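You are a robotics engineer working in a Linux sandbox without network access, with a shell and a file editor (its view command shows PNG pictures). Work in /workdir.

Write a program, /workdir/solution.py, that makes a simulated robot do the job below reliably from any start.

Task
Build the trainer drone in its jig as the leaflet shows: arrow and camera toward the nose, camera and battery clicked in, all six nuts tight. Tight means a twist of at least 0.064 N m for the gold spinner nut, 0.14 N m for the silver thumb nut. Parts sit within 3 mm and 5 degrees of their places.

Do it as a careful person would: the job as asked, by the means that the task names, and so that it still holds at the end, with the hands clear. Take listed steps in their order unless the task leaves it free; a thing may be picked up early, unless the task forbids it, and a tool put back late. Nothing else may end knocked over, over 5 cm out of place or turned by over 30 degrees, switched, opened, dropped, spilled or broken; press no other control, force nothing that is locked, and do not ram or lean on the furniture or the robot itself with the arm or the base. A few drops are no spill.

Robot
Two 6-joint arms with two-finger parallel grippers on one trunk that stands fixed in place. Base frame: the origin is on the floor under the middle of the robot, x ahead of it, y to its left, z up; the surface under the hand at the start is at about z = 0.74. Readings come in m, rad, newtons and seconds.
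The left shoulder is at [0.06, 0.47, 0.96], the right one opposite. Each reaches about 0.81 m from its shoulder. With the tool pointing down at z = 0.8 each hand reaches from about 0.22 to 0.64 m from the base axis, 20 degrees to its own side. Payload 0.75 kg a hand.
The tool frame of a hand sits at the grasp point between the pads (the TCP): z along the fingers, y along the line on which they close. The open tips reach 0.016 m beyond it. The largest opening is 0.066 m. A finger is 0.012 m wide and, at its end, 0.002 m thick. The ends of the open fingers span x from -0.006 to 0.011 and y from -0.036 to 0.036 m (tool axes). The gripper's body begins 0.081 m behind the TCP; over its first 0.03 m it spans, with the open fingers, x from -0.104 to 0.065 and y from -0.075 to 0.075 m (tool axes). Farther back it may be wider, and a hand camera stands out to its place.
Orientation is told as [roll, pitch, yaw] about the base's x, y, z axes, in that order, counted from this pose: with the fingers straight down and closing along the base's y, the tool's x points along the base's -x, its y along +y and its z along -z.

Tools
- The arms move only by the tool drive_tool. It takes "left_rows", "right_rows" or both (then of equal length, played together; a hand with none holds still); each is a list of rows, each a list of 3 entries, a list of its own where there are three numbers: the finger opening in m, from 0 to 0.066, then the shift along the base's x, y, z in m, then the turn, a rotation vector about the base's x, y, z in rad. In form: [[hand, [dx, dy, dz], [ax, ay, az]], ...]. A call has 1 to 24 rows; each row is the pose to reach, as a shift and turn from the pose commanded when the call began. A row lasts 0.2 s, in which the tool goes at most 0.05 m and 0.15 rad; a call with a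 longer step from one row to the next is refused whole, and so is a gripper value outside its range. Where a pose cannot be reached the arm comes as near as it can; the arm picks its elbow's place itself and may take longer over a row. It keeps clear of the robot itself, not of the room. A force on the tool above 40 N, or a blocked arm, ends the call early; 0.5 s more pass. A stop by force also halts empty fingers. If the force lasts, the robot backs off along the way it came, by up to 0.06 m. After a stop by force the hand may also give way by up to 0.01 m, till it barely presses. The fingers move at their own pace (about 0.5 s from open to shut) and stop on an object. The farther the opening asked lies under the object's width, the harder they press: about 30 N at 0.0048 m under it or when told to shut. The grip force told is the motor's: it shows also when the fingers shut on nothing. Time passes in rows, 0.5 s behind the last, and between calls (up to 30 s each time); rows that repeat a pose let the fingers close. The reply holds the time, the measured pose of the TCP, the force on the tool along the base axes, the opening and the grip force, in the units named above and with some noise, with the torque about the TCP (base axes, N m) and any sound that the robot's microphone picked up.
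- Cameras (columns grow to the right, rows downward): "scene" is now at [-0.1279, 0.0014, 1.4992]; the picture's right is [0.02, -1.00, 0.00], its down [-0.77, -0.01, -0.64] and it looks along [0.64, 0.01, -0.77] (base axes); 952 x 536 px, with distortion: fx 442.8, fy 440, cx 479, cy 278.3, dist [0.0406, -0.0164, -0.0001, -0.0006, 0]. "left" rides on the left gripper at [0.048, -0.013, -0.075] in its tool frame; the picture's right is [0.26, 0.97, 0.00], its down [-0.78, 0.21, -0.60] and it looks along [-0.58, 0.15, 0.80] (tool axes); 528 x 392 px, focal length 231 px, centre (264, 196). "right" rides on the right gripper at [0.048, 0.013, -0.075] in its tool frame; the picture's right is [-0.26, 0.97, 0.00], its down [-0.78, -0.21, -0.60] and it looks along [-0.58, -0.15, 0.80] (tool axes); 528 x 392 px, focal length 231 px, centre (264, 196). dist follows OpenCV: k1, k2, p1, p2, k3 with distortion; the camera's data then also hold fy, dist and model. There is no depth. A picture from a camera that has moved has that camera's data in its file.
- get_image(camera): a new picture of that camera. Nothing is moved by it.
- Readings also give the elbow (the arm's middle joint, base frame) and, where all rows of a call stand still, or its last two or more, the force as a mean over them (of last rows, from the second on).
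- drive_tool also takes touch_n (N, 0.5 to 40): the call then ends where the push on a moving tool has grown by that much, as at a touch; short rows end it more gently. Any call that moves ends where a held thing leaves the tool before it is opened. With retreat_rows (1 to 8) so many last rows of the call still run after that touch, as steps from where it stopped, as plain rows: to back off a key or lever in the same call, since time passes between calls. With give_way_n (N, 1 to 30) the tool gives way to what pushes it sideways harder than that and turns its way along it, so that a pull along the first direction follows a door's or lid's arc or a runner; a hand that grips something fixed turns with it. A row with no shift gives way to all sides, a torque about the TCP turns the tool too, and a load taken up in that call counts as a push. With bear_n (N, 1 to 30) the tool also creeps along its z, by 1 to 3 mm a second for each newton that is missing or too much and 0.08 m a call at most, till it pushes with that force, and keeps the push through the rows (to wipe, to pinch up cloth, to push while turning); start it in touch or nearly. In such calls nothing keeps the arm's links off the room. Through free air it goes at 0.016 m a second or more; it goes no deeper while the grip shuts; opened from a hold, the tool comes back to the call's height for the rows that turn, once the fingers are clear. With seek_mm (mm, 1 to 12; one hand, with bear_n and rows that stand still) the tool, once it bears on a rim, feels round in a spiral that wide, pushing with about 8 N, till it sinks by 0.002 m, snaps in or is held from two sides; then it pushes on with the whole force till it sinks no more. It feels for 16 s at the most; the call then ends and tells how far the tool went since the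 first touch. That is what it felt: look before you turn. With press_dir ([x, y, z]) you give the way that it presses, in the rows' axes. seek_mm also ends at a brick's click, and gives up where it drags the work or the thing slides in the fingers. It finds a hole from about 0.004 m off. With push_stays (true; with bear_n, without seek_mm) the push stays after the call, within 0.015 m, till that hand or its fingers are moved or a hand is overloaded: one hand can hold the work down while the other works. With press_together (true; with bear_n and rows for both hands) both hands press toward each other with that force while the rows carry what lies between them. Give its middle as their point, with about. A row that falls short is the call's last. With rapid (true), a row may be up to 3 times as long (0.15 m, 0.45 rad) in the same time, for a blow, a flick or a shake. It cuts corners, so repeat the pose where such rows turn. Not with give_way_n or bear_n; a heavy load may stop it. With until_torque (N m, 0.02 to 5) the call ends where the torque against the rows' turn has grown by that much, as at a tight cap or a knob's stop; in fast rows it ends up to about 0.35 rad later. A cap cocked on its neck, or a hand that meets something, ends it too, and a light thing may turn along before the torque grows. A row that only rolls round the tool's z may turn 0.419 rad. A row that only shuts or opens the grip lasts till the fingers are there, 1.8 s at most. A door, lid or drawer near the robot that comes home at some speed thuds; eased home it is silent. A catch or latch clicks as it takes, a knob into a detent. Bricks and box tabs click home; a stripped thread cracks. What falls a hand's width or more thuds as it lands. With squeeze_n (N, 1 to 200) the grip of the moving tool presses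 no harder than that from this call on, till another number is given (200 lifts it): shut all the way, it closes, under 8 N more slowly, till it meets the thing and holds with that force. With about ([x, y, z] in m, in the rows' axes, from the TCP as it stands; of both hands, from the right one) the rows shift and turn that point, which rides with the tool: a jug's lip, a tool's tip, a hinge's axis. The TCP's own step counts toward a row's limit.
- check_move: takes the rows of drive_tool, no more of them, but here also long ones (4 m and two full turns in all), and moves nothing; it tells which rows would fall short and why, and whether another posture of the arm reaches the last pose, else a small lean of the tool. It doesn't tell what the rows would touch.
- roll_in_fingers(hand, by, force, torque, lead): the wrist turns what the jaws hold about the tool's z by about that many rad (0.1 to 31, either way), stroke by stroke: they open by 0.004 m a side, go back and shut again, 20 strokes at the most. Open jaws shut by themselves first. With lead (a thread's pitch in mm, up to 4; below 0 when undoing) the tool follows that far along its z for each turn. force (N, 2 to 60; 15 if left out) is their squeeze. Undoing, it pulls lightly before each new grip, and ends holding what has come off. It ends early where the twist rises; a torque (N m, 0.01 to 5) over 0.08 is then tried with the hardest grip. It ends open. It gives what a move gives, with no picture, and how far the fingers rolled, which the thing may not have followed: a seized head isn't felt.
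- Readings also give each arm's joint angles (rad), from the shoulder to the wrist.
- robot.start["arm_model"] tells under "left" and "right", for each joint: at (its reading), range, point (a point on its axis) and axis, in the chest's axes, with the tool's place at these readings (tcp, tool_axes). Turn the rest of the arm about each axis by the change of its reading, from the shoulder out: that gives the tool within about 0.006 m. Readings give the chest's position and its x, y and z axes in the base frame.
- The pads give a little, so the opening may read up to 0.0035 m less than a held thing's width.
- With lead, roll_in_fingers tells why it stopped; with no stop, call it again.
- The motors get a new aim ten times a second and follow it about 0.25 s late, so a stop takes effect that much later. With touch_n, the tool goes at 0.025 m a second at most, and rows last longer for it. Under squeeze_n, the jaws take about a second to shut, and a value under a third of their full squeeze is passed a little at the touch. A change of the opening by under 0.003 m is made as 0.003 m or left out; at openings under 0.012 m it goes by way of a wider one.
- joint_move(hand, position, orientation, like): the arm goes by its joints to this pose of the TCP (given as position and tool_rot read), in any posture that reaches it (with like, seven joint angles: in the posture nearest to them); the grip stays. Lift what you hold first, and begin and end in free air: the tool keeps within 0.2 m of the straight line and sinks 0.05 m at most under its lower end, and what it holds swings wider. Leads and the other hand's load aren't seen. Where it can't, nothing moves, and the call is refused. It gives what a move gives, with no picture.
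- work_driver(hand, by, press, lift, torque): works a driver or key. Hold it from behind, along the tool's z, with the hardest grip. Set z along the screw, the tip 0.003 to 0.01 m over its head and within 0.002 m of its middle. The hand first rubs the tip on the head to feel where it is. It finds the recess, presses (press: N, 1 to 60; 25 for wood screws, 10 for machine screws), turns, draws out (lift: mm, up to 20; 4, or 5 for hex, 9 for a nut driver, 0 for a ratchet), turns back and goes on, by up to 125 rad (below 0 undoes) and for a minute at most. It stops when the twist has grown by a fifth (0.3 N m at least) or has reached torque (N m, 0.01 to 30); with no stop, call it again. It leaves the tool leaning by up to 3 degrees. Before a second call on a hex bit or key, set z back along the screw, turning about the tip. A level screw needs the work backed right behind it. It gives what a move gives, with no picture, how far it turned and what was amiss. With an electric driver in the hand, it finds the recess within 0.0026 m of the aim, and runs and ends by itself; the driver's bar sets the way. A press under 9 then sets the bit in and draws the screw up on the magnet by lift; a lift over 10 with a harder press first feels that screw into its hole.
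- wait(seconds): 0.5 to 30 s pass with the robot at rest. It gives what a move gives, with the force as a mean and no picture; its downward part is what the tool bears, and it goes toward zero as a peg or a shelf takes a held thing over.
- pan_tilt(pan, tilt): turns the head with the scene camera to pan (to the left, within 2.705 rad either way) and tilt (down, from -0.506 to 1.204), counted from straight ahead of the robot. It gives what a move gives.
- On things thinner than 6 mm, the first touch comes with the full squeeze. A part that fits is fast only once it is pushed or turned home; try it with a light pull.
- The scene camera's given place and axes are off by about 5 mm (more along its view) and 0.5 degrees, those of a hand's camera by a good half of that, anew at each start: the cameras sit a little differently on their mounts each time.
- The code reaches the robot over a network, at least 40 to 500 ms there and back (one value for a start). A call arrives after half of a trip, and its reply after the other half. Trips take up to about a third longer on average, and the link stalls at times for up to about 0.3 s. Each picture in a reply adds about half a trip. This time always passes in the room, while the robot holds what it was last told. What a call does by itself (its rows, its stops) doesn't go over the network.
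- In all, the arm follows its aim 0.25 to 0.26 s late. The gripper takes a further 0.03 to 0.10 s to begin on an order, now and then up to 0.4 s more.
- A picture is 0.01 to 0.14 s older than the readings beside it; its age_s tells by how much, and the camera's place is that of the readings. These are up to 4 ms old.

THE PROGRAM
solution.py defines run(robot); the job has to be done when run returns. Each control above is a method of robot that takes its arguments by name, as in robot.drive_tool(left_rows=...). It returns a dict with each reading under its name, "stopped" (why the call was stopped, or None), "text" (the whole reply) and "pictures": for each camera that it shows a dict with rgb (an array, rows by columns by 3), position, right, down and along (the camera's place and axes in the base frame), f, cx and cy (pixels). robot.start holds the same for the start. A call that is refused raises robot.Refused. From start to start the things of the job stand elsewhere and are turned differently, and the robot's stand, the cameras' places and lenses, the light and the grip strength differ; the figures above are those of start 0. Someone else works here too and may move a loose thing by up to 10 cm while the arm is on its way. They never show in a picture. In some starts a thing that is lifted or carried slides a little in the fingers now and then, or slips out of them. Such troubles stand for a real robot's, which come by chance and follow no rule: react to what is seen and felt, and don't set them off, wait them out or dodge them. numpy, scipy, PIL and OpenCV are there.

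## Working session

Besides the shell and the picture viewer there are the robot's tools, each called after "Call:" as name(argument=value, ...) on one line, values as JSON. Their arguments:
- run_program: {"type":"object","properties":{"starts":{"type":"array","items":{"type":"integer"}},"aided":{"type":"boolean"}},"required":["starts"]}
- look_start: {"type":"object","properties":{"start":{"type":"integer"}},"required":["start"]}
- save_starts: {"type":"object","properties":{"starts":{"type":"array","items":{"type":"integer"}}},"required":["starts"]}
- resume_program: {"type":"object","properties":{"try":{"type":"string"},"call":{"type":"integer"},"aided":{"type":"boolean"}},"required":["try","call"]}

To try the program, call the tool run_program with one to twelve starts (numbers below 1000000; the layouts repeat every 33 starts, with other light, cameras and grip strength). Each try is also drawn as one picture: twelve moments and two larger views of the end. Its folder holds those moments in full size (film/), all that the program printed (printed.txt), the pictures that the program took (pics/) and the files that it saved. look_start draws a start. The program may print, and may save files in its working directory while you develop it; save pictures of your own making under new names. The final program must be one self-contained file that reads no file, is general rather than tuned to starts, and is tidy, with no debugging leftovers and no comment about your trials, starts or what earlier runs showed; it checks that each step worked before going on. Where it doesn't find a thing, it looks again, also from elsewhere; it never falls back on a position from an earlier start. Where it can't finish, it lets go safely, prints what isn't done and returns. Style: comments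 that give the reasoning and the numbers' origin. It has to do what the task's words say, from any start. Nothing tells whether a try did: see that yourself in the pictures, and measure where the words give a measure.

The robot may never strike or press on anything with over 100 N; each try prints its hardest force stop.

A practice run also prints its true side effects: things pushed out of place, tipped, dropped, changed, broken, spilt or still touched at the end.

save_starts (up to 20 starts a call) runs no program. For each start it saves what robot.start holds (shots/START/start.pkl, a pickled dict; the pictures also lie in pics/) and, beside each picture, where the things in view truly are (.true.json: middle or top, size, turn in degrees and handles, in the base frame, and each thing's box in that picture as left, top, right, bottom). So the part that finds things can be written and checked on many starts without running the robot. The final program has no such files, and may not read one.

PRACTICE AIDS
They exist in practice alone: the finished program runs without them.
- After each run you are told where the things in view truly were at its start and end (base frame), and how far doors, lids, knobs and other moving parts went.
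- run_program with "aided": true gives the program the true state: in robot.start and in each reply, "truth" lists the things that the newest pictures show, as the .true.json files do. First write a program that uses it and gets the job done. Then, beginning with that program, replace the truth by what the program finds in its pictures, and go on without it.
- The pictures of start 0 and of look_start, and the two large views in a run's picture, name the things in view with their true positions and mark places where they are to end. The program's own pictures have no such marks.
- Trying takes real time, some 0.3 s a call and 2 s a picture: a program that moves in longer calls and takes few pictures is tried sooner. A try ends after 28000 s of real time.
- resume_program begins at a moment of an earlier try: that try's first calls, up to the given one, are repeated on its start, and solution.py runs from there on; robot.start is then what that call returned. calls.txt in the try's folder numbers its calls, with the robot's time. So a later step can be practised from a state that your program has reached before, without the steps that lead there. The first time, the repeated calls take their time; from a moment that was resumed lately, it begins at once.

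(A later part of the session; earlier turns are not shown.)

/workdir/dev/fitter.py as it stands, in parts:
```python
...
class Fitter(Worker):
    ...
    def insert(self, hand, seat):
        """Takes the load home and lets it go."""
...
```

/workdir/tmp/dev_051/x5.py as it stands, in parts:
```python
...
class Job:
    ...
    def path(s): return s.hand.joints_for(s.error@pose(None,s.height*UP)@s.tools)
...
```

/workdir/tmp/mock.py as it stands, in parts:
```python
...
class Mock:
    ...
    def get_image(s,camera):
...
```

```bash
cd /workdir/dev; cat bench.py; cat screw.py
```

```text
from calib import *
#--


class Part:
    """A thing at pose T. Once built in, it has the number of its step.

    Of a nut: to_go is how far down it is yet to be turned, and stood how high it last looked when it was thought tight.
    Of a propeller: spins tells that its blades may have turned since they were last seen.
    """

    inspected, nudged, step, spins = False, False, None, False
    to_go, stood, tightenings, draws = 4 * MM, np.inf, 0, 0

    def __init__(self, kind, T, match=1.0):
        self.kind, self.T, self.match = kind, T, match

    @property
    def body(self):
        return self.kind.shape, self.T

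    @property
    def middle(self):
        return apply(self.T, self.kind.shape.middle)

    @property
    def foot(self):
        """How high its lowest corner is above the table."""
        return apply(self.T, np.vstack([self.kind.shape.a, self.kind.shape.b]))[:, 2].min() - TABLE

    def painted(self, views):
        """How well the colours seen all over it suit its paints, each paint counting alike."""
        scores = []
        for view in views:
            uv = view.pixels(apply(self.T, self.kind.shape.core))
            grid = np.stack(np.meshgrid(*(np.linspace(a, b, 50) for a, b in zip(uv.min(0), uv.max(0)))), -1)
            paints = view.cast([self.body], grid.reshape(-1, 2))[3]
            suit, shown = likeness(view.colours(grid).reshape(-1, 3), paints), view.shows(grid).ravel()
            scores += [suit[shown & (paints == paint)].mean() for paint in set(paints[shown]) - {UNKNOWN}]
        return np.mean(scores or [0])

    def sunk_in(self, other, depth):
        """The share of this part that lies deeper than depth in another."""
        if norm(self.middle - other.middle) > self.kind.shape.radius + other.kind.shape.radius:
            return 0.0
        return (other.kind.shape.distance(apply(inv(other.T) @ self.T, self.kind.shape.core)) < -depth).mean()

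    def clashes(self, other):
        """Whether two sightings take up the same room, so that one of them is false."""
        if other.kind not in KIT or self.kind not in KIT:
            return self.sunk_in(other, 1.5 * MM) > 0.4
        twins = self.kind is other.kind and norm(self.middle - other.middle) < 0.3 * self.kind.shape.radius
        return twins or max(self.sunk_in(other, -1.5 * MM), other.sunk_in(self, -1.5 * MM)) > 0.3


def nearby(parts, point, radius):
    return [part.body for part in parts if norm(part.middle - point) < radius + part.kind.shape.radius]


def in_view(view, kind, T, others):
    """The share of a part that lies in a picture, and not behind the fingers or other things."""
    uv = view.pixels(apply(T, kind.shape.core))
    uv = uv[view.shows(uv)]
    return (view.cast([(kind.shape, T)] + others, uv)[1] <= 0).sum() / len(kind.shape.core) if len(uv) else 0.0


def best_views(views, kind, T, others):
    """Up to three views that show most of a part, and largest."""
    middle = apply(T, kind.shape.middle)
    worth = np.array([in_view(view, kind, T, others) ** 2 * view.f / norm(view.eye - middle) for view in views])
    return [views[i] for i in np.argsort(-worth)[:3] if worth[i] > 0.35 * worth.max()]


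def slid(T, kind, view, lift):
    """A pose moved along a view's line of sight, so that it lies higher by lift and looks much the same."""
    ray = view.eye - apply(T, kind.shape.middle)
    return shifted(T, ray * lift / ray[2])


def leeway(kind, raised=False):
    """How far a lying part may be from a guess: flat on the table, unless it may lie on other things."""
    return np.array([0.01, 0.01, 0.008, 0.12, 0.12, 0.2]) if kind.slants or raised else FLAT


def agreement(views, kind, T, others):
    """How well a pose matches in each view, allowing for the millimetre or two by which the views disagree."""
    fits = [fit([view], kind.shape, T, others, [0.0015] * 3 + [0.02] * 3, (3, 2), 150) for view in views]
    return sum(match * length for _, match, length in fits) / max(1e-6, sum(length for _, _, length in fits))


def look_for(kind, views, turns, near, span, others, lifts=(0,)):
    """The best fit of a kind that lies within span of a sighting, and higher than that by one of the lifts."""
    views = best_views(views, kind, near, others)
    middle = apply(near, kind.shape.middle)
    patch = views[0].cropped(middle, span + 1.2 * kind.shape.radius) if views else None
    if patch is None:
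        return Part(kind, near, 0.0)
    finder, sd = Finder(patch), leeway(kind, len(lifts) > 1)
    lift = middle[2] - apply(kind.resting(near[:3, :3]), kind.shape.middle)[2]
    guesses = [guess for R in turns for guess in finder.guesses(kind, R, middle[:2], span + 0.8 * kind.shape.radius, 4, lift)]
    guesses = [near] + [T for _, T in sorted(guesses, key=lambda guess: -guess[0])
                        if norm(apply(T, kind.shape.middle) - middle) < 1.5 * span + 0.3 * kind.shape.radius][:4]
    fits = sorted((fit(views[:1], kind.shape, T, others, sd, (5, 2), 150) for T in guesses), key=lambda x: -x[1])
    found = []
    for T, match, _ in fits[:3]:
        if match > 0.85 * fits[0][1] and all(gap(T, part.T)[1] > 0.3 for part in found):
            T = max((fit(views, kind.shape, slid(T, kind, views[0], dz), others, sd, (6, 3), 100) for dz in lifts),
                    key=lambda x: x[1])[0]
            found.append(Part(kind, T, agreement(views, kind, T, others)))
    return max(found, key=lambda part: part.match, default=Part(kind, near, 0.0))


def is_plausible(part, views, known):
    """A sighting is false if it lies in the table or in another thing, and not to be trusted if it is mostly hidden."""
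    others = nearby([other for other in known if other.kind in KIT], part.middle, 0.1)
    return (part.foot > -(8 if part.kind.slants else 4) * MM and not any(part.clashes(other) for other in known)
            and any(in_view(view, part.kind, part.T, others) > 0.45 for view in views))


def look_askew(kind, views, near, others):
    """The best fit from many random poses round one, for a part that has come to lean on something."""
    dice, middle, sd = np.random.default_rng(0), apply(near, kind.shape.middle), [0.02] * 3 + [0.3] * 3
    starts = [shifted(turned(near, rot_z(dice.normal(0, 0.3 * spread ** 2)) @ rot((*dice.normal(0, 0.3, 2), 0)), middle),
                      dice.normal((0, 0, 0.012), (0.008 * spread, 0.008 * spread, 0.012))) for spread in (1, 2.5) * 200]
    if kind in PROPS:
        # A propeller may also stand on the tips of its blades, at any slant.
        turns = [rot_y(tilt) @ rot_z(spin) for tilt in np.radians((30, 55, 80, 100, 125, 150)) for spin in np.radians((0, 30, 60, 90))]
        starts += [T for finder in map(Finder, views) for R in turns for _, T in finder.guesses(kind, R, middle[:2], 0.12, 2, 0.005)]
    rough = sorted((fit(views, kind.shape, T, others, sd, (16, 8), 50) for T in starts), key=lambda found: -found[1] * found[2] ** 0.3)
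    T = max((fit(views, kind.shape, T, others, sd, (8, 5, 3), 150) for T, _, _ in rough[:10]), key=lambda found: found[1])[0]
    return Part(kind, T, agreement(views, kind, T, others))


def recognise(kind, wanted, finder, views, turns, centre, span, known, aloft):
    """Spots parts of a kind in one picture, checks them in the others, and returns the best that are new.

    aloft: they may have fallen onto the drone.
    """
    parts = [part for part in known if part.kind in KIT]
    fixtures = [part for part in known if part.kind not in KIT]
    apart = 0.5 if kind.shape.radius > 0.05 else 9
    guesses = sorted((guess for R in turns for guess in finder.guesses(kind, R, centre, span, 4 * wanted + 2, apart=apart)),
                     key=lambda guess: -guess[0])
    sightings = []
    for _, T in guesses[:4 * wanted + 4]:
        T, match, _ = fit([finder.view], kind.shape, T, nearby(parts, T[:3, 3], 0.1), leeway(kind), (4, 2), 150)
        if match > 0.3 and not any(Part(kind, T).clashes(other) for other in parts):
            sightings.append(Part(kind, T, match))
    tried, checked, found = [], [], []
    for seen in sorted(sightings, key=lambda part: -part.match):
        sure = sum(part.match > kind.sure + 0.05 for part in checked) >= wanted
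        if sure or len(tried) > 2 * wanted or any(seen.clashes(other) for other in tried + checked):
            continue
        beside = any(seen.sunk_in(other, -0.01) > 0 for other in fixtures)
        lifts = np.arange(0, 0.07 if aloft else 0.025 if kind.slants else 0.01 if beside else MM, 0.0075)
        others = nearby(parts, seen.middle, 0.1)
        part = look_for(kind, views, turns, seen.T, 0.015, others, lifts)
        tried.append(seen)
        rivals = [other for other in checked if part.clashes(other)]
        if all(part.match > other.match for other in rivals) and is_plausible(part, views, known):
            checked = [other for other in checked if other not in rivals] + [part]
    return sorted((part for part in checked if part.match > kind.sure), key=lambda part: -part.match)[:wanted]


def scene_view(robot):
    picture = robot.get_image(camera='scene')['pictures']['scene']
    return View(picture, table_colour(View(picture, 1.0)))


def find_jig(view):
    fits = [fit([view], JIG.shape, T, [], FLAT, (12, 6, 3, 2)) for _, T in Finder(view).guesses(JIG, UPRIGHT[0], (0.45, 0), (0.3, 0.45), 5)]
    T, match, _ = max(fits, key=lambda found: found[1], default=(None, 0, 0))
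    return Part(JIG, T) if match > JIG.sure else None


def find_leaflet(view):
    """The leaflet stands behind the parts and faces the robot. It is mostly out of the picture, so all places are tried."""
    sd = [0.03, 0.03, 0.003, 0.01, 0.03, 0.1]
    rough = sorted((fit([view], LEAFLET.shape, pose(rot_z(yaw), (x, y, TABLE)), [], sd, (16,), 60) for x in np.arange(0.635, 0.92, 0.045)
                    for y in np.arange(-0.36, 0.37, 0.06) for yaw in (-0.15, 0.15)), key=lambda found: -found[1])
    T, match, _ = max((fit([view], LEAFLET.shape, T, [], sd, (12, 6, 3, 2)) for T, _, _ in rough[:6]), key=lambda found: found[1])
    return Part(LEAFLET, T) if match > LEAFLET.sure else None


class Bench:
    """What is known of the things on the bench."""

    def __init__(self, robot):
        self.robot, self.hands = robot, [Hand(robot, side) for side in SHOULDER]
        # Phantoms are the sightings that have turned out false in the search at hand.
        self.fixtures, self.loose, self.built, self.phantoms = [], [], [], []
        self.last_seen, self.penalty, self.last_carried = {}, {}, None

    @property
    def things(self):
        return self.fixtures + self.built + self.loose

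    def missing(self, kind):
        return KIT.get(kind, 1) - sum(part.kind is kind for part in self.things)

    def has_all(self):
        return not any(self.missing(kind) for kind in KIT)

    def set_up(self):
        """Finds the jig and the leaflet, and calibrates both arms and the scene camera on the jig."""
        for hand in self.hands:
            hand.jump(park(hand))
        for pan, tilt in ((0, 0.9), (0.15, 1.0), (-0.15, 0.8)):
            self.robot.pan_tilt(pan=pan, tilt=tilt)
            scene = scene_view(self.robot)
            seen = find_jig(scene)
            if seen:
                break
        else:
            raise Trouble('the jig is not to be seen')
        self.jig, _ = calibrate(self.hands, seen.T)
        self.scene_error = self.jig @ inv(seen.T)
        scene.T = self.scene_error @ scene.T
        leaflet = find_leaflet(scene)
        self.fixtures = [Part(JIG, self.jig)] + [leaflet] * bool(leaflet)

    def take_stock(self, kinds, pictures, shots, centre, span, aloft=False):
        """Looks through pictures for the missing parts of some kinds, as they usually lie and then as if fallen."""
        for fallen in (False, True):
            for picture in pictures:
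                finder = None
                for kind in kinds:
                    turns = kind.falls if fallen else kind.rests
                    if self.missing(kind) > 0 and turns:
                        finder = finder or Finder(picture)
                        finder.explained = picture.mask([p.body for p in self.things if p.kind in KIT or p.kind is LEAFLET])
                        known = self.things + [part for part in self.phantoms if part.kind is kind]
                        for part in recognise(kind, self.missing(kind), finder, shots, turns, centre, span, known, aloft):
                            part.T = shifted(part.T, max(0, -part.foot) * UP)
                            (self.loose if kind in KIT else self.fixtures).append(part)
from fitter import *
#--
PITCH = 0.8 * MM
# For each kind of nut: its width, the twist that counts as tight, and the squeeze for tightening. The pads slip at
# 0.4 to 0.7 times the squeeze times the width, which is well over that twist and too little to strip the thread.
NUTS = {THUMB_NUT: (19.6 * MM, 0.14, 28), SPINNER: (13.8 * MM, 0.064, 19)}
# How high above a nut's seat the fingertips may stay (mm), each with a cost: the pads roll off a nut that stands
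# still the sooner, the less of it they cover. At 9.3 mm they pass over the battery's fence.
TIP_HEIGHTS = {THUMB_NUT: {3.5: 0.0, 5.0: 0.15, 6.5: 0.35, 9.3: 1.7}, SPINNER: {3.5: 0.0, 5.0: 0.5}}
HEADING_STEP = math.radians(4)
# The pictures give a nut's height to within this.
HEIGHT_DOUBT = 1.2 * MM
# A nut that stands lower than this may be on its seat already.
NEARLY_DOWN = 2.8 * MM


def best_stroke(hands, room, kind, seat, firm):
    """The hand, its first pose and the angle for a clockwise sweep round a nut, at one lean and with ease.

    A light stroke is as long as fits in one call, 128 degrees. A firm one is deep, and ends after 48 degrees.
    """
    best, longest, width = (-np.inf, None, None, 0), 12 if firm else 32, NUTS[kind][0]
    for hand, (low, price), lean in itertools.product(hands, TIP_HEIGHTS[kind].items(), np.radians(np.arange(-44, 61, 4))):
        # At a forward lean the camera looks down along the nut, and tells its height badly.
        price = price if firm else 0.2 * price + 0.3 * (lean > 0.25)
        if math.log(longest) - price < best[0]:
            continue
        headings = bearing(hand, seat[:3, 3]) - HEADING_STEP * np.arange(-67, 68)
        R = tool_turn(0, lean)
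        tools = np.array([pose(rot_z(heading), seat[:3, 3]) for heading in headings]) @ pose(R, (low * MM + tip_drop(lean)) * UP - R @ PAD)
        q, cost = hand.joints_for(tools), strain(hand, tools)
        ok = cost < 0.8
        for opening in (width, width + 8 * MM):
            ok[ok] = room.headroom(hand_at(tools[ok], opening), 2) > MM
        # The hand may be 3 mm low, and a finger that opens against the battery's fence drags the drone out of its jig.
        opens = ok.copy()
        opens[ok] = room.headroom(hand_at(tools[ok], width + 9 * MM), 2) > 3.2 * MM
        steps, run = abs(np.diff(q, axis=0)), 0
        for i in range(1, len(tools)):
            run = min(run + 1, longest) if ok[i] and ok[i - 1] and steps[i - 1].max() < 0.25 else 0
            if run > 2:
                # The less the shoulder has to move, the truer the stroke.
                worth = (math.log(run - 1.5) - price - 1.5 * (not opens[i]) - 0.8 * cost[i - run:i + 1].max()
                         - 15 * steps[i - run:i, 1].mean())
                best = max(best, (worth, hand, tools[i - run], run * HEADING_STEP), key=lambda stroke: stroke[0])
    return best[1:]


class Runner:
    """Turns a nut clockwise, stroke by stroke. The tool cannot stand upright so far out, so it sweeps round a cone.

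    Its poses are laid out round the nut's seat. error is how the jig appears shifted to the hand in this posture.
    """

    def __init__(self, fitter, nut, seat, firm):
        self.fitter, self.nut, self.seat, self.firm = fitter, nut, seat, firm
        self.error, self.centre = np.eye(4), np.zeros(3)
        self.width, self.tight, self.squeeze = NUTS[nut.kind]
        # A motor may stand some millimetres off the seat, and then the strokes move along with it.
        room = fitter.room(nut, *([] if nut.kind.host else [fitter.host(nut.kind, seat)]))
        self.hand, self.first, self.sweep = best_stroke(fitter.hands, room, nut.kind, seat, firm)
        if self.hand is None:
            raise Trouble(f'no hand can turn the {nut.kind.name}')
        log('stroke', self.hand.side, math.degrees(self.sweep), 'lean', math.degrees(math.acos(-self.first[2, 2])) * np.sign(self.first[2, 0]), 'firm' * firm, 'pad', (apply(self.first, PAD)[2] - seat[2, 3]) * 1e3)  #D
        self.sway = fitter.sway_of(nut)
        # Some 6 degrees of each stroke go into the slack of the wrist and the pads.
        self.drop = PITCH * (self.sweep - 0.1) / (2 * math.pi)
        self.lay_out(self.sweep)

    def lay_out(self, sweep):
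        """Divides a sweep into rows of 8 degrees, with three shorter ones at each end."""
        count = np.arange(round(sweep / (2 * HEADING_STEP)) + 3)
        shares = np.cumsum(np.r_[0, np.minimum(4, 1 + np.minimum(count, count[::-1]))])
        self.shares = shares / shares[-1]
        self.laid_out = np.array([turned(self.first, rot_z(-sweep * share), self.seat[:3, 3]) for share in self.shares])

    @property
    def tools(self):
        return pose(None, self.centre) @ self.laid_out

    @property
    def height(self):
        return self.nut.T[2, 3] - self.seat[2, 3]

    @property
    def twist(self):
        """The twist about the nut's axis. Only the torque about the tool's own is free of the large joints' friction."""
        axis = self.hand.reading[:3, 2]
        return self.hand.reply[self.hand.side + '_ft_torque'] @ axis / axis[2]

    def miss(self, k):
        return apply(self.hand.T, PAD) - apply(self.tools[k], PAD)

    def path_through(self, tools):
        """Joint angles for some poses and a last, slight clockwise roll, so that the wrist's friction always reads alike."""
        path = self.hand.joints_for(tools)
        return np.vstack([path, path[-1] + (0, 0, 0, 0, 0, 0.02 * MIRROR[self.hand.side])])

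    def approach(self):
        """Comes down round the nut at the sweep's end, and looks at it from there and from the sweep's start."""
        hand, fitter = self.hand, self.fitter
        hand.opening = self.width + 0.013
        fitter.travel(hand, shifted(self.tools[-1], 0.025 * UP))
        shots = [hand.look()]
        self.error = fitter.locate_frame(shots, self.nut.middle, self.error)
        self.aim_at(shots)
        hand.opening = self.width + 0.010
        hand.go(self.tools[-1], 0.04, free=False)
        shots = self.look_both_ways()
        self.error = fitter.locate_frame(shots, self.nut.middle, self.error)
        self.aim_at(shots)

    def aim_at(self, shots):
        """Measures the nut, and centres the strokes on it. A motor arm that has swivelled is drawn back a little."""
        fitter, nut = self.fitter, self.nut
        others = [(part.kind.shape, self.error @ part.T) for part in fitter.fixtures[:1] + fitter.built if part.kind not in PROPS and part is not nut]
        # Only the two ends of a long stroke differ enough for their pictures to give a height.
        gauges = len(shots) > 1 and not self.firm
        T = fitter.find_nut(shots, nut, self.error @ nut.T, others, (2 if gauges else 0.3) * MM)
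        log('nut', self.height * 1e3, '->', ((inv(self.error @ self.seat) @ T)[:3, 3] * 1e3).round(1), truth('nut', self.seat))  #D
        nut.T = pose(self.seat[:3, :3], (inv(self.error) @ T)[:3, 3])
        if gauges:
            nut.to_go = max(0.0, self.height) + HEIGHT_DOUBT
        swivel = (nut.T - self.seat)[:3, 3] @ self.sway
        # While the nut stands high, the fingers keep farther from what lies below.
        rise = 0.5 * np.clip(self.height - 2 * MM, 0, 3.5 * MM)
        self.centre = T[:3, 3] - self.seat[:3, 3] + (rise - self.height) * UP - np.clip(swivel, -MM, MM) * self.sway

    def swing_back(self):
        """Opens the fingers and goes back to the sweep's start in an arch, which keeps them off what lies below."""
        hand = self.hand
        arch = np.array([shifted(T, 4 * MM * UP * math.sin(math.pi * share) ** 0.5) for T, share in zip(self.tools, self.shares)])
        path = self.path_through(arch[::-1])
        back = hand.leads(path)
        hand.send([back[0], self.width + 0.009, *back[1:], back[-1], back[-1]])
        hand.learn_aim(path[-1])

    def look_both_ways(self):
        first = self.hand.look()
        self.swing_back()
        return [first, self.hand.look()]

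    def get_round(self):
        """Makes sure that the open fingers stand round the nut at the sweep's start."""
        if norm(self.miss(0)) > 2.5 * MM:
            log('  again', self.miss(0) * 1e3)  #D
            self.hand.go(shifted(self.tools[0], 0.008 * UP), 0.05)
            self.hand.go(self.tools[0], 0.04)
            if self.hand.settle(self.tools[0]) > 4 * MM:
                raise Trouble(f'the fingers do not get round the {self.nut.kind.name}')

    def stroke(self, squeeze):
        """Grips the nut and sweeps round. Returns by how much the twist then exceeds that on the open hand."""
        hand, idle = self.hand, self.twist
        self.get_round()
        start = self.miss(0)  #D
        self.nut.T, self.nut.to_go = shifted(self.nut.T, -np.clip(self.height, 0, self.drop) * UP), self.nut.to_go - self.drop
        # The hand bears down a little while it grips, so as not to lift the drone. No nut takes as much as 0.8 N m.
        ahead = hand.leads(self.path_through(pose(None, -0.7 * MM * UP) @ self.tools))
        try:
            hand.send([0.0, ahead[0], *ahead, ahead[-1]], squeeze_n=squeeze, until_torque=0.8)
        except Stopped:
            # Mostly the pads have rolled off the nut, which they do only when it stands still.
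            self.nut.to_go -= PITCH / 2
            raise
        log('  stroke', squeeze, (start * 1e3).round(1), (self.miss(-1) * 1e3).round(1), hand.width * 1e3, hand.reply[hand.side + '_grip_force'], 'tz', self.twist, idle, self.twist - idle)  #D
        if abs(hand.width - self.width) > 3.5 * MM or heard(hand.reply, 'crack'):
            raise Trouble(f'the {self.nut.kind.name} gives way')
        return self.twist - idle

    def turn(self, drop, squeeze, astray=np.inf):
        """Strokes that should lower the nut by drop, unless one ends astray, and a look. Returns the drop that is due."""
        for count in range(1, math.ceil(drop / self.drop) + 1):
            self.stroke(squeeze)
            if count * self.drop >= drop or norm(self.miss(-1)[:2]) > astray:
                break
            self.swing_back()
        self.hand.send([self.width + 0.009] * 2)
        self.aim_at(self.look_both_ways())
        return count * self.drop

    def run_down(self, lowest):
        """Turns the nut down to a height with a light grip, looking after every two turns at the most."""
        before, due, stalls = self.height, 0.0, 0
        while self.height > lowest + 0.3 * MM:
            due += self.turn(min(2 * PITCH, self.height - lowest), 10 + 3 * stalls, 3 * MM)
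            if due > PITCH:
                stalls += before - self.height < 0.4 * due
                before, due = self.height, 0.0
            if stalls and self.height < NEARLY_DOWN:
                return
            if stalls > 2:
                if self.height > THREAD[self.nut.kind] - MM:
                    self.fitter.unseat(self.nut)
                raise Trouble(f'the {self.nut.kind.name} does not run down')

    def feel(self):
        """The twist that the nut holds. It rises and falls with the nut's facets, so the strokes differ in length."""
        twists = []
        for share in (1.0, 0.8, 0.6) * 2:
            self.lay_out(share * self.sweep)
            twists.append(self.stroke(self.squeeze))
            self.swing_back()
        self.lay_out(self.sweep)
        log('  FEEL', np.round(twists, 2))  #D
        return sorted(twists)[-2]

    def tighten(self):
        """Makes the strokes that are still to go, in the last of which the pads slip, and measures the twist.

        The wrist's torque is a rough gauge, so it also does if the nut has had three more turns than it has room for.
        """
        while self.nut.to_go > -3 * PITCH:
            drop = min(PITCH, self.nut.to_go - 4 * self.drop)
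            if drop < self.drop and self.feel() > self.tight:
                return
            self.turn(drop if drop >= self.drop else PITCH / 2, self.squeeze)

    def draw(self, shift):
        """Grips the nut and draws it aside.

        That takes up to 6 N, for which the soft arm has to aim up to 25 mm farther, and about 2 mm spring back.
        """
        hand, way = self.hand, unit(shift)
        self.centre = self.centre + np.clip((self.nut.T - self.seat)[:3, 3] @ self.sway, -MM, MM) * self.sway
        self.get_round()
        hand.send([0.0] * 3, squeeze_n=self.squeeze)
        start = hand.T
        # If the robot stops the pull for its force, the next look tells how far the motor has come.
        with contextlib.suppress(Stopped):
            for reach in np.arange(0.005, 0.03, 0.003):
                hand.go(shifted(start, reach * (way - 0.15 * UP)), 0.03, free=False)
                log('  draw', reach * 1e3, (hand.T - start)[:3, 3] * 1e3)  #D
                if (hand.T - start)[:3, 3] @ way > norm(shift) + 0.5 * MM:
                    break
        self.fitter.let_go(hand)
```

```bash
cd /workdir/dev; cat find.py; cat parts.py
```

```text
from arm import *
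#--
BINS = 8


class Pattern:
    """The edges of a resting part as seen from above, round the spot that its key paint marks."""

    def __init__(self, kind, R):
        T = kind.resting(R)
        above = View({'rgb': np.zeros((800, 800, 3), np.uint8), 'f': 3000.0, 'cx': 400.5, 'cy': 400.5}, 1, pose(DOWN, (0, 0, 2.5)))
        o = Outline(above, kind.shape, T, [], 400)
        vivid = np.where(o.paints == UNKNOWN, -1, SCATTER[o.paints] + 0.2 * abs(LIGHT[o.paints] - 1))
        paints = np.where(vivid[0] > vivid[1], *o.paints)
        # Edges are drawn by their weight, and every paint gets a share however little of it there is.
        share = np.cumsum(o.weight * (o.weight > 0.5) * (paints != UNKNOWN) / np.sqrt(np.bincount(paints)[paints]))
        k = np.searchsorted(share, (np.arange(64) + 0.5) / 64 * share[-1])
        points, keyed = apply(T, o.points[k]), paints[k] == kind.key
        # Of several patches of the key paint, the one nearest its first edge is taken.
        first = points[np.argmax(keyed)]
        self.anchor = points[keyed & (norm(points - first) < 0.045)].mean(0)
        self.spot = points[keyed & (norm(points - first) < 0.045)] - self.anchor
        self.points, self.paints = points - self.anchor, paints[k]
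        self.along = unit((kind.shape.b - kind.shape.a)[o.edge[k]]) @ R.T
        self.T, self.radius = shifted(T, -self.anchor), norm(self.points[:, :2]).max()
        upright = R[2, 2] > 0.9
        self.period = 2 * math.pi / (kind.fold or 1e6) if upright else 2 * math.pi


PATTERNS = {}


class Finder:
    """Tries a part at all places and turns in one view, with edges and paints smeared so that a near miss scores."""

    def __init__(self, view):
        self.view, self.cache, self.explained = view, {}, np.zeros_like(view.covered)
        image = cv2.GaussianBlur(view.image, (0, 0), 0.7)
        gx, gy = (cv2.Sobel(image, -1, *d, scale=0.125) for d in ((1, 0), (0, 1)))
        xx, xy, yy = (gx * gx).sum(2), (gx * gy).sum(2), (gy * gy).sum(2)
        strength = (xx + yy) / (0.15 + image.mean(2)) ** 2
        strength = strength / (strength + 0.05 ** 2) * (view.covered == 0)
        angle = np.arctan2(2 * xy, xx - yy)
        self.edges = np.stack([strength * np.maximum(0, np.cos(angle - 2 * math.pi * k / BINS)) ** 2
                               for k in range(BINS)]).astype(np.float32)

    def smeared(self, paint, reach):
        if (paint, reach) not in self.cache:
            disc = cv2.getStructuringElement(cv2.MORPH_ELLIPSE, (2 * reach + 1,) * 2)
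            if paint is None:
                layers = np.stack([cv2.blur(cv2.dilate(e, disc), (3, 3)) for e in self.edges])
            else:
                layers = cv2.dilate(likeness(self.view.image, paint).astype(np.float32) * (self.view.covered == 0), disc)
            self.cache[paint, reach] = layers.astype(np.float16)
        return self.cache[paint, reach]

    def lookup(self, points):
        uv = self.view.pixels(points)
        u, v = np.moveaxis(np.clip(np.rint(uv), 0, self.view.size - 1).astype(int), -1, 0)
        return u, v, self.view.shows(uv, 0)

    def score(self, pattern, places, turns, reach):
        """The score of each place (rows) at each turn (columns); edges out of sight count for a little."""
        points = np.einsum('tij,pj->tpi', turns, pattern.points)
        u, v, shown = self.lookup(places[:, None, None] + points)
        middle = places.mean(0) + points
        d = self.view.pixels(middle + MM * np.einsum('tij,pj->tpi', turns, pattern.along)) - self.view.pixels(middle)
        bins = np.rint(np.arctan2(d[..., 0], -d[..., 1]) * BINS / math.pi).astype(int) % BINS
        value = self.smeared(None, reach)[bins, v, u].astype(np.float32)
        for paint in np.unique(pattern.paints):
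            k = pattern.paints == paint
            value[..., k] *= 0.15 + 0.85 * self.smeared(paint, reach)[v[..., k], u[..., k]].astype(np.float32)
        return np.where(shown, value, 0.25).mean(2)

    def guesses(self, kind, R, centre, span, count, lift=0.0, apart=0.5):
        """The likeliest distinct poses of a kind that rests as R, with its key paint within span of a centre.

        Poses in one place count as distinct when they are turned apart by so many rad.
        """
        name = kind, R.round(3).tobytes()
        if name not in PATTERNS:
            PATTERNS[name] = Pattern(kind, R)
        pattern = PATTERNS[name]
        pixel = norm(self.view.eye - (*centre, TABLE)) / self.view.f
        step = max(1.5 * pixel, 0.035 * pattern.radius, 1.5 * MM)
        reach = int(np.clip(round(step / pixel), 1, 5))
        x, y = (np.arange(c - s, c + s, step) for c, s in zip(centre, np.broadcast_to(span, 2)))
        places = np.stack([*np.meshgrid(x, y), np.full((len(y), len(x)), pattern.anchor[2] + lift)], -1).reshape(-1, 3)
        u, v, shown = self.lookup(places)
        places = places[shown & (self.explained[v, u] == 0)]
        # Only the places that have edges of the key paint round them are worth turning the part on.
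        a, r = np.arange(12) * math.pi / 6, np.resize(np.quantile(norm(pattern.spot[:, :2]), (0.3, 0.7)), 12)
        u, v, _ = self.lookup(places[:, None] + np.column_stack([r * np.cos(a), r * np.sin(a), 0 * a]))
        edge = self.smeared(None, reach).max(0)
        promise = (self.smeared(kind.key, reach + 1)[v, u].astype(np.float32) * edge[v, u]).mean(1)
        yaws = np.arange(0, pattern.period, 1.6 * step / pattern.radius)
        turns = np.array([rot_z(yaw) for yaw in yaws])
        order = np.argsort(-promise)[:30000 // len(yaws)]
        places = places[order[promise[order] > 0.12]]
        if not len(places):
            return []
        # Edge directions are worked out once for each patch of the table.
        patch = np.unique(np.rint(places[:, :2] / 0.06), axis=0, return_inverse=True)[1].ravel()
        scores = np.zeros((len(places), len(yaws)))
        for k in range(patch.max() + 1):
            scores[patch == k] = self.score(pattern, places[patch == k], turns, reach)
        found = []
        while len(found) < count and scores.max() > 0.3:
            i, j = np.unravel_index(scores.argmax(), scores.shape)
            found.append((scores[i, j], pose(turns[j], places[i]) @ pattern.T))
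            scores[np.ix_(norm(places - places[i]) < max(0.012, 0.3 * pattern.radius),
                          abs(wrap(yaws - yaws[j], pattern.period)) < apart)] = 0
        return found
from view import *
#--
# The kit as measured in the cameras' pictures, in mm. Each part's z runs up from its underside as it sits in the
# drone, and x runs to the tail (for a motor arm: out to the motor).
TABLE = 0.74
STUD_X, MOTOR_X, SOCKET_X = 52.0, 123.5, -74.5
DECK, PLATE, BAR, TUBE, MOTOR, HUB = 24.0, 2.5, 5.0, 31.0, 25.0, 7.0
STUD_TOP, SHAFT_TOP = 54.0, 41.0


def hole(x, y, z0, z1, r, paint=BLACK):
    """A bore, drawn as a plug that just shows at both ends."""
    return rod(x, y, z0 - 0.02, z1 + 0.02, r, paint, sides=12)


def fence(x, y, long_x, long_y, thick, z0, z1, bevel, paint):
    """Four walls round a pocket of half sizes x and y."""
    half = [wall(x, x + thick, long_x, z0, z1, bevel, paint)] + spun([wall(y, y + thick, long_y, z0, z1, bevel, paint)], 90)
    return half + spun(half, 180)


def jig_solids():
    def tab(inner, half, mid, degrees):
        return spun([wall(inner, inner + 3.8, half, DECK, DECK + 6, 2, ORANGE, mid)], degrees)

    solids = [box(-112, 112, -112, 112, 0, 8, BEIGE), box(-92.4, 68.3, -32.4, 32.4, 8, DECK, GREY)]
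    solids += tab(64.6, 14, 0, 0) + tab(88.2, 14, 0, 180)
    for s in (-1, 1):
        solids += [rod(-83.1, s * 83.1, 8, DECK + PLATE, 12.5, RED), rod(83.1, s * 83.1, 8, DECK + PLATE, 12.5, SLATE)]
        solids += tab(28.45, 7.8, s * 67.7, s * 90) + tab(28.45, 7.8, -s * 52.9, s * 90)
    return solids


def bottom_solids():
    solids = [box(-88, 64, -28, 28, 0, PLATE, CARBON)]
    solids += [rod(x, 0, PLATE, STUD_TOP, 2.4, STEEL, sides=12) for x in (-STUD_X, STUD_X)]
    for degrees in (45, 135, 225, 315):
        solids += spun([rod(r, 0, PLATE, 7.0, 2.0, STEEL, sides=8) for r in (17.1, 31.1)], degrees)
    return solids + moved(fence(9.4, 11.5, 8.9, 8.4, 2.8, PLATE, 8.0, 1.0, YELLOW), pose(None, (SOCKET_X * MM, 0, 0)))


def arm_solids(sleeve, ring):
    motor = [rod(0, 0, 0, BAR, 15.1, CARBON), rod(0, 0, BAR, 6.5, 15.2, ring), rod(0, 0, 6.5, 22, 13.45, BLACK),
             rod(0, 0, 22, 24.3, 13.25, ring), rod(0, 0, 24.3, 24.32, 11.2, COPPER), rod(0, 0, 24.3, MOTOR, 5.5, SILVER, sides=12),
             rod(0, 0, MOTOR, 39.5, 2.4, STEEL, sides=12), rod(0, 0, 39.5, SHAFT_TOP, 2.4, STEEL, 1.2, 12)]
    motor += [spoke for degrees in (0, 60, 120) for spoke in spun([box(-11, 11, -1.27, 1.27, 24.3, 24.35, SILVER)], degrees)]
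    return ([box(10.5, MOTOR_X - 8, -6.9, 6.9, 0, BAR, CARBON), box(52.8, 97.2, -6.4, 6.4, BAR, 11.4, sleeve)]
            + [hole(x, 0, 0, BAR, 2.3, UNKNOWN) for x in (17.1, 31.1)]
            + [box(x - 1.4, x + 1.4, -7.1, 7.1, 0, 11.7, SLATE) for x in (60, 89.9)] + moved(motor, pose(None, (MOTOR_X * MM, 0, 0))))


def clamp_solids():
    solids = [box(-61, 61, -24, 24, 0, 2, CLAMP)]
    for s in (-1, 1):
        solids += [rod(s * STUD_X, 0, 2, TUBE, 5.7, RED), hole(s * STUD_X, 0, 0, TUBE, 2.8)]
        solids += [rod(s * 15.25, y, 2, 11.5, 1.2, STEEL, sides=6) for y in (-15.25, 15.25)]
    return solids


def camera_solids():
    lens = moved([rod(0, 0, 8.7, 17.8, 6.7, BLACK)], pose(rot_y(-math.pi / 2), (0, 0, 16.4 * MM)))
    screws = moved([hole(0, 0, -10.6, 10.6, 1.7, UNKNOWN)], pose(rot_x(math.pi / 2), (0, 0, 16.4 * MM)))
    return [box(-8.7, 8.7, -10.6, 10.6, 0, 26.7, YELLOW)] + lens + screws


def board_solids():
    solids = [box(-18.55, 18.55, -18.55, 18.55, 2.9, 14.4, GREEN), box(-8.4, 8.4, -8.4, 8.4, 14.4, 15.7, BLACK),
              box(12.3, 18.6, -4, 4, 14.4, 16.2, WHITE), box(0.4, 7.6, -2.35, 2.35, 15.7, 15.75, WHITE),
              prism([(-8.6, 0), (0.4, -6.3), (0.4, 6.3)], 15.7, 15.75, WHITE)]
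    for s in (-1, 1):
        solids.append(box(-6, 6, s * 12, s * 18, 14.4, 16.4, CREAM))
        for y in (-15.25, 15.25):
            solids += [rod(s * 15.25, y, 0, 16.3, 3.7, BLUE, sides=12), hole(s * 15.25, y, 0, 16.3, 1.5)]
    return solids


def tray_solids():
    return ([box(-63, 63, -22, 22, 0, PLATE, CARBON), box(-4.2, 4.2, -6.1, 6.1, PLATE, PLATE + 0.3, YELLOW)]
            + [hole(x, 0, 0, PLATE, 3.0, UNKNOWN) for x in (-STUD_X, STUD_X)]
            + fence(36.5, 18, 14.4, 20, 3.1, PLATE, 10, 1.1, TEAL))


def battery_solids():
    return [box(-35.3, 35.3, -17, 17, 0, 31.3, GREY), box(-27.8, 27.8, -12.7, 12.7, 31, 32, ORANGE),
            box(-30, 30, -17.5, 17.5, 9.6, 24.7, ORANGE)]


def thumb_solids():
    return [rod(0, 0, 0, 3, 6, SILVER), rod(0, 0, 3, 13, 9.6, SILVER), hole(0, 0, 0, 13, 2.5)]


def spinner_solids():
    profile = [(0, 6.9), (10, 6.9), (13.4, 5.9), (18.4, 3.0), (19.8, 0.8)]
    return ([rod(0, 0, z0, z1, r0, GOLD, r1, 16) for (z0, r0), (z1, r1) in zip(profile, profile[1:])]
            + [hole(0, 0, 0, 1, 2.5)])


def propeller_solids(paint, hand):
    # Sections of a blade: its radius, then y and z of the low edge and of the high edge.
    sections = [(6, -4.2, 1.9, 4.5, 6.1), (14, -5.9, 1.3, 7.9, 6.6), (24, -8.1, 1.4, 11.3, 6.7),
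                (34, -8.0, 2.1, 11.4, 6.7), (46, -7.1, 3.1, 8.8, 6.0), (56, -5.8, 4.0, 4.9, 5.6), (63.5, -2.0, 4.8, -1.3, 4.8)]
    blade = []
    for (x0, a0, za0, b0, zb0), (x1, a1, za1, b1, zb1) in zip(sections, sections[1:]):
        ring = np.array([(x0, a0, za0), (x1, a1, za1), (x1, b1, zb1), (x0, b0, zb0)])[::hand] * (1, hand, 1)
        blade.append(loft(ring - (0, 0, 0.3), ring + (0, 0, 0.3), paint))
    return [rod(0, 0, 0, HUB, 6.3, paint), hole(0, 0, 0, HUB, 2.55, UNKNOWN)] + blade + spun(blade, 120) + spun(blade, 240)


def rack_solids():
    half = [box(28, 40, -121, 121, 0, 10, WOOD), box(-28, 28, 112, 121, 0, 6, WOOD)]
    return half + spun(half, 180)


def peg_board_solids():
    return [box(-84, 84, -84, 84, 0, 6, WOOD)] + [peg for x in (-67, 67) for y in (-67, 67) for peg in (
        rod(x, y, 6, 20, 4.5, WOOD, sides=12), rod(x, y, 20, 25, 2, STEEL, sides=6))]


def leaflet_solids():
    """An A3 sheet on a board that leans back."""
    low, high = ([(x, -210, z), (x + 3, -210, z), (x + 3, 210, z), (x, 210, z)] for x, z in ((0, 0), (142, 265)))
    return [loft(low, high, PAPER)]


UPRIGHT = [np.eye(3)]
ON_SIDE = [rot_x(math.pi / 2), rot_x(-math.pi / 2)]
ON_END = [rot_y(math.pi / 2), rot_y(-math.pi / 2)]
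UPTURNED = [rot_x(math.pi)]


def across(axis, x, y, z, width, cost=0.0):
    """A place to grip: the fingers close on a point along an axis of the part (0, 1, 2)."""
    return [(np.array([x, y, z]) * MM, np.eye(3)[axis] * s, width * MM, cost) for s in (-1, 1)]


def round_about(x, z, width, cost=0.0, ways=24):
    """Places to grip an upright cylinder, from all sides."""
    return [(np.array([x, 0, z]) * MM, rot_z(2 * math.pi * k / ways)[0], width * MM, cost) for k in range(ways)]


# A hold that costs this much or more is too uncertain for fitting a part, but will do to bring it nearer.
ROUGH = 2.0


def askew(holds, degrees, width):
    """The same holds with the fingers turned about the part's z, where the reach allows no square grip."""
    return [(centre, rot_z(math.radians(degrees) * s) @ axis, width * MM, ROUGH + degrees / 45)
            for centre, axis, _, _ in holds for s in (-1, 1)]


BOARD_HOLDS = across(1, 0, 0, 8.5, 37.1) + across(0, 0, 0, 8.5, 37.1, 0.1)
BOARD_HOLDS += askew(BOARD_HOLDS, 15, 43) + askew(BOARD_HOLDS, 30, 50) + askew(BOARD_HOLDS[:2], 45, 50.5)
TRAY_HOLDS = [hold for x in (-13, 0, 13) for z in (4.0, 6.5) for hold in across(1, x, 0, z, 44, abs(x) / 100 + z / 40)]
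TRAY_HOLDS += askew(across(1, -6, 0, 6.5, 44) + across(1, 6, 0, 6.5, 44), 25, 56)
ARM_HOLDS = (across(1, 62, 0, 6.5, 13.9) + across(1, 84, 0, 6.5, 13.9, 0.1) + round_about(MOTOR_X, 15, 27, 1.4))

# A spinner nut that lies at the end of the reach is pinched between its rim and its tip, whichever way it points.
SPINNER_HOLDS = round_about(0, 6.5, 13.8) + [(np.array([-2 * s, 0, 9.2]) * MM, k * rot_y(s * angle) @ UP, 20 * MM, ROUGH + angle / 2)
                                             for angle in (0.18, 0.55, 0.92) for s in (-1, 1) for k in (-1, 1)]


class Kind:
    """A sort of part.

    key: the paint by which it is spotted. fold: how often it repeats round its z (0: it is round).
    rests: how it usually lies; falls: how else it may lie after a fall. slants: it may lie on other things.
    sure: the share of its outline that a true sighting shows at the least. holds: where it can be gripped.
    """

    def __init__(self, name, solids, key, fold=1, rests=UPRIGHT, falls=(), slants=False, sure=0.54, holds=()):
        self.name, self.shape, self.key, self.fold, self.slants = name, Shape(solids), key, fold, slants
        self.rests, self.falls, self.sure, self.holds = list(rests), list(falls), sure, holds
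        if fold != 1:
            self.shape.middle[:2] = 0
            self.shape.radius = norm(np.vstack([self.shape.a, self.shape.b]) - self.shape.middle).max()

    def resting(self, R, xy=(0, 0)):
        """Its pose when it lies on the table, turned by R, with its middle over xy."""
        corners = np.vstack([self.shape.a, self.shape.b]) @ R.T
        return pose(R, (*(xy - (R @ self.shape.middle)[:2]), TABLE - corners[:, 2].min()))

    def levelled(self, T):
        """The nearest pose to T in which it lies flat in one of its ways, and by how much T is tilted from that."""
        ups = [T[:3, :3] @ R[2] for R in self.rests + self.falls]
        if not self.fold:
            ups = [T[:3, 2], unit(UP - T[2, 2] * T[:3, 2])]
        up = max(ups, key=lambda up: up[2])
        tilt = math.acos(min(1.0, up[2]))
        return turned(T, rot(unit(np.cross(up, UP)) * tilt), apply(T, self.shape.middle)), tilt


JIG = Kind('jig', jig_solids(), RED)
RACK = Kind('rack', rack_solids(), WOOD, 2, sure=0.44)
PEG_BOARD = Kind('peg board', peg_board_solids(), WOOD, 4, sure=0.48)
LEAFLET = Kind('leaflet', leaflet_solids(), PAPER)
BOTTOM = Kind('bottom plate', bottom_solids(), YELLOW, falls=ON_SIDE, slants=True, sure=0.5,
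              holds=round_about(-STUD_X, 36, 4.8) + round_about(STUD_X, 36, 4.8, 0.2))
RED_ARM = Kind('red motor arm', arm_solids(RED, CRIMSON), RED, falls=ON_SIDE, sure=0.45, holds=ARM_HOLDS)
GREY_ARM = Kind('grey motor arm', arm_solids(SLATE, SILVER), SLATE, falls=ON_SIDE, holds=ARM_HOLDS)
CLAMP_PLATE = Kind('clamp plate', clamp_solids(), RED, 2, falls=ON_SIDE, slants=True,
                   holds=round_about(-STUD_X, 18, 11.4) + round_about(STUD_X, 18, 11.4))
CAMERA = Kind('camera', camera_solids(), YELLOW, rests=ON_SIDE + UPRIGHT, falls=ON_END + UPTURNED,
              holds=across(1, 0, 0, 17, 21.2) + across(0, -4.55, 0, 16.4, 26.5, 0.3) + across(2, 0, 0, 13.35, 26.7))
BOARD = Kind('autopilot board', board_solids(), BLUE, falls=ON_SIDE + ON_END + UPTURNED, holds=BOARD_HOLDS)
TRAY = Kind('battery plate', tray_solids(), TEAL, 2, falls=UPTURNED, slants=True, holds=TRAY_HOLDS)
THUMB_NUT = Kind('thumb nut', thumb_solids(), SILVER, 0, falls=ON_SIDE[:1], sure=0.62,
                 holds=round_about(0, 8, 19.6) + round_about(0, 11, 19.6, 0.6))
BATTERY = Kind('battery', battery_solids(), ORANGE, 2, falls=ON_SIDE[:1] + UPTURNED,
               holds=[hold for x in (-15, 0, 15) for hold in across(1, x, 0, 19, 34.5, abs(x) / 40)] + across(2, 0, 0, 16, 32))
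BLUE_PROP = Kind('blue propeller', propeller_solids(BLUE, 1), BLUE, 3, falls=UPTURNED, slants=True, sure=0.65)
WHITE_PROP = Kind('white propeller', propeller_solids(WHITE, -1), WHITE, 3, falls=UPTURNED, slants=True, sure=0.68)
SPINNER = Kind('spinner nut', spinner_solids(), GOLD, 0, rests=ON_SIDE[:1] + UPRIGHT, sure=0.55,
               holds=SPINNER_HOLDS)
# In the order in which they are looked for: a large or vivid part explains away what might pass for a plainer one.
KIT = {BOTTOM: 1, CLAMP_PLATE: 1, TRAY: 1, BLUE_PROP: 2, WHITE_PROP: 2, BATTERY: 1, RED_ARM: 2, GREY_ARM: 2,
       BOARD: 1, CAMERA: 1, SPINNER: 4, THUMB_NUT: 2}
PROPS, ARMS, CLICKING = (BLUE_PROP, WHITE_PROP), (RED_ARM, GREY_ARM), (CAMERA, BATTERY)
THIN = (*PROPS, TRAY)
# A propeller spins freely on its shaft, so a hand has to keep off all of its disc.
DISC = Shape([rod(0, 0, 0, 6.7, 64, UNKNOWN)])
# Upside down, with its blades pointing as before, a propeller looks the same but for their sweep of 3 mm.
FLIPPED = pose(UPTURNED[0], HUB * MM * UP)
# How far above its seat a nut stands when it is slid on and its thread is about to take.
THREAD = {THUMB_NUT: 5.5 * MM, SPINNER: 5.0 * MM}
# How each kind goes in: the part that locates it (None: the nearest motor), how far above its seat (a nut: above its
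# thread) it first meets pins or walls, under what height it is surely past their ends, the points on it that meet
# them, and the height at which those show (mm).
STUDS = [(-STUD_X, 0), (STUD_X, 0)]
for kinds, host, entry, inside, mates, top in (
        ([JIG], None, 0, 0, [(0, 0)], 0), ([BOTTOM], JIG, 6, 3, [(-88, 0), (64, 0)], PLATE), (ARMS, BOTTOM, 4.5, 2.3, [(17.1, 0), (31.1, 0)], BAR),
        ([CLAMP_PLATE], BOTTOM, 46, 42, STUDS, TUBE), ([CAMERA], BOTTOM, 5.5, 4.6, [(0, 0)], 26.7),
        ([BOARD], CLAMP_PLATE, 9.5, 5.5, [(15.25, 15.25), (-15.25, -15.25)], 16.3), ([TRAY], BOTTOM, 15, 11, STUDS, PLATE),
        ([THUMB_NUT], BOTTOM, 6.5, 2.8, [(0, 0)], 13), ([BATTERY], TRAY, 7.5, 5.7, [(0, 0)], 32),
        (PROPS, None, 16, 11.5, [(0, 0)], HUB), ([SPINNER], None, 4.0, 1.3, [(0, 0)], 19.8)):
    for kind in kinds:
        kind.host, kind.entry, kind.inside = host, entry * MM, inside * MM
        kind.mates = np.array([(x, y, 0) for x, y in mates]) * MM
        kind.marks = kind.mates + top * MM * UP
```

```bash
cd /workdir; cp solution.py dev/tmp/stub.py; cat > solution.py <<'EOF'
import sys; sys.path.insert(0, '/workdir/dev')
import time, geo
def run(robot):
    print('begin', time.time())
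    for _ in range(12):
        robot.get_image(camera='left')
    print('end', time.time())
EOF
```

```text
cp: cannot create regular file 'dev/tmp/stub.py': No such file or directory
```

Call:
run_program(starts=[101], aided=true)

```text
start 101: the program ran to its end; ended at 3 s after 12 calls; force stops 0; side effects: none; picture: runs/052_start101/film.png
truly, at the start (base frame, m): bottom plate middle [0.617, -0.247, 0.774], turned 126.0 degrees; red motor arm middle [0.395, -0.292, 0.76], turned -7.0 degrees; red motor arm middle [0.344, -0.364, 0.76], turned -6.0 degrees; grey motor arm middle [0.388, -0.446, 0.76], turned 1.0 degrees; grey motor arm middle [0.474, -0.611, 0.76], turned -6.0 degrees; clamp plate middle [0.642, -0.407, 0.761], turned -91.0 degrees; autopilot board middle [0.339, 0.197, 0.748], turned 117.0 degrees; battery plate middle [0.555, -0.492, 0.755], turned -93.0 degrees; white propeller middle [0.454, 0.277, 0.764], turned 0.0 degrees; blue propeller middle [0.586, 0.279, 0.764], turned 0.0 degrees; white propeller middle [0.454, 0.141, 0.764], turned 0.0 degrees; blue propeller middle [0.586, 0.143, 0.764], turned 0.0 degrees; yellow camera middle [0.265, -0.084, 0.751], turned 161.0 degrees; silver thumb nut middle [0.384, 0.048, 0.746], turned -142.0 degrees; silver thumb nut middle [0.535, 0.058, 0.746], turned -137.0 degrees; trainer battery middle [0.355, -0.038, 0.756], turned 11.0 degrees
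truly, at the end (base frame, m): bottom plate middle [0.617, -0.247, 0.774], turned 126.0 degrees; red motor arm middle [0.395, -0.292, 0.76], turned -7.0 degrees; red motor arm middle [0.344, -0.364, 0.76], turned -6.0 degrees; grey motor arm middle [0.388, -0.446, 0.76], turned 1.0 degrees; grey motor arm middle [0.474, -0.611, 0.76], turned -6.0 degrees; clamp plate middle [0.642, -0.407, 0.761], turned -91.0 degrees; autopilot board middle [0.339, 0.197, 0.748], turned 117.0 degrees; battery plate middle [0.555, -0.492, 0.755], turned -93.0 degrees; white propeller middle [0.454, 0.277, 0.764], turned 0.0 degrees; blue propeller middle [0.586, 0.279, 0.764], turned 0.0 degrees; white propeller middle [0.454, 0.141, 0.764], turned 0.0 degrees; blue propeller middle [0.586, 0.143, 0.764], turned 0.0 degrees; yellow camera middle [0.265, -0.084, 0.751], turned 161.0 degrees; silver thumb nut middle [0.384, 0.048, 0.746], turned -142.0 degrees; silver thumb nut middle [0.535, 0.058, 0.746], turned -137.0 degrees; trainer battery middle [0.355, -0.038, 0.756], turned 11.0 degrees
begin 1798261287.3691232
end 1798261290.1724074
```

Call:
run_program(starts=[102], aided=true)

```text
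start 102: the program ran to its end; ended at 3 s after 12 calls; force stops 0; side effects: none; picture: runs/053_start102/film.png
truly, at the start (base frame, m): bottom plate middle [0.612, -0.178, 0.776], turned 140.0 degrees; red motor arm middle [0.389, -0.211, 0.76], turned -4.0 degrees; red motor arm middle [0.357, -0.281, 0.76], turned -1.0 degrees; grey motor arm middle [0.414, -0.35, 0.76], turned -10.0 degrees; grey motor arm middle [0.304, -0.402, 0.76], turned 90.0 degrees; clamp plate middle [0.56, -0.308, 0.765], turned -90.0 degrees; autopilot board middle [0.352, 0.386, 0.748], turned -30.0 degrees; battery plate middle [0.566, -0.411, 0.755], turned -91.0 degrees; white propeller middle [0.454, 0.377, 0.764], turned 0.0 degrees; blue propeller middle [0.586, 0.379, 0.764], turned 0.0 degrees; white propeller middle [0.443, 0.233, 0.767], turned -8.0 degrees; blue propeller middle [0.586, 0.243, 0.764], turned 0.0 degrees; yellow camera middle [0.487, -0.15, 0.751], turned 83.0 degrees; silver thumb nut middle [0.42, 0.426, 0.746], turned -41.0 degrees; silver thumb nut middle [0.311, 0.325, 0.746], turned -23.0 degrees; trainer battery middle [0.336, -0.149, 0.756], turned -101.0 degrees
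truly, at the end (base frame, m): bottom plate middle [0.612, -0.178, 0.776], turned 140.0 degrees; red motor arm middle [0.389, -0.211, 0.76], turned -4.0 degrees; red motor arm middle [0.357, -0.281, 0.76], turned -1.0 degrees; grey motor arm middle [0.414, -0.35, 0.76], turned -10.0 degrees; grey motor arm middle [0.304, -0.402, 0.76], turned 90.0 degrees; clamp plate middle [0.56, -0.308, 0.765], turned -90.0 degrees; autopilot board middle [0.352, 0.386, 0.748], turned -30.0 degrees; battery plate middle [0.566, -0.411, 0.755], turned -91.0 degrees; white propeller middle [0.454, 0.377, 0.764], turned 0.0 degrees; blue propeller middle [0.586, 0.379, 0.764], turned 0.0 degrees; white propeller middle [0.443, 0.233, 0.767], turned -8.0 degrees; blue propeller middle [0.586, 0.243, 0.764], turned 0.0 degrees; yellow camera middle [0.487, -0.15, 0.751], turned 83.0 degrees; silver thumb nut middle [0.42, 0.426, 0.746], turned -41.0 degrees; silver thumb nut middle [0.311, 0.325, 0.746], turned -23.0 degrees; trainer battery middle [0.336, -0.149, 0.756], turned -101.0 degrees
begin 1798261303.2356646
end 1798261306.0871933
```

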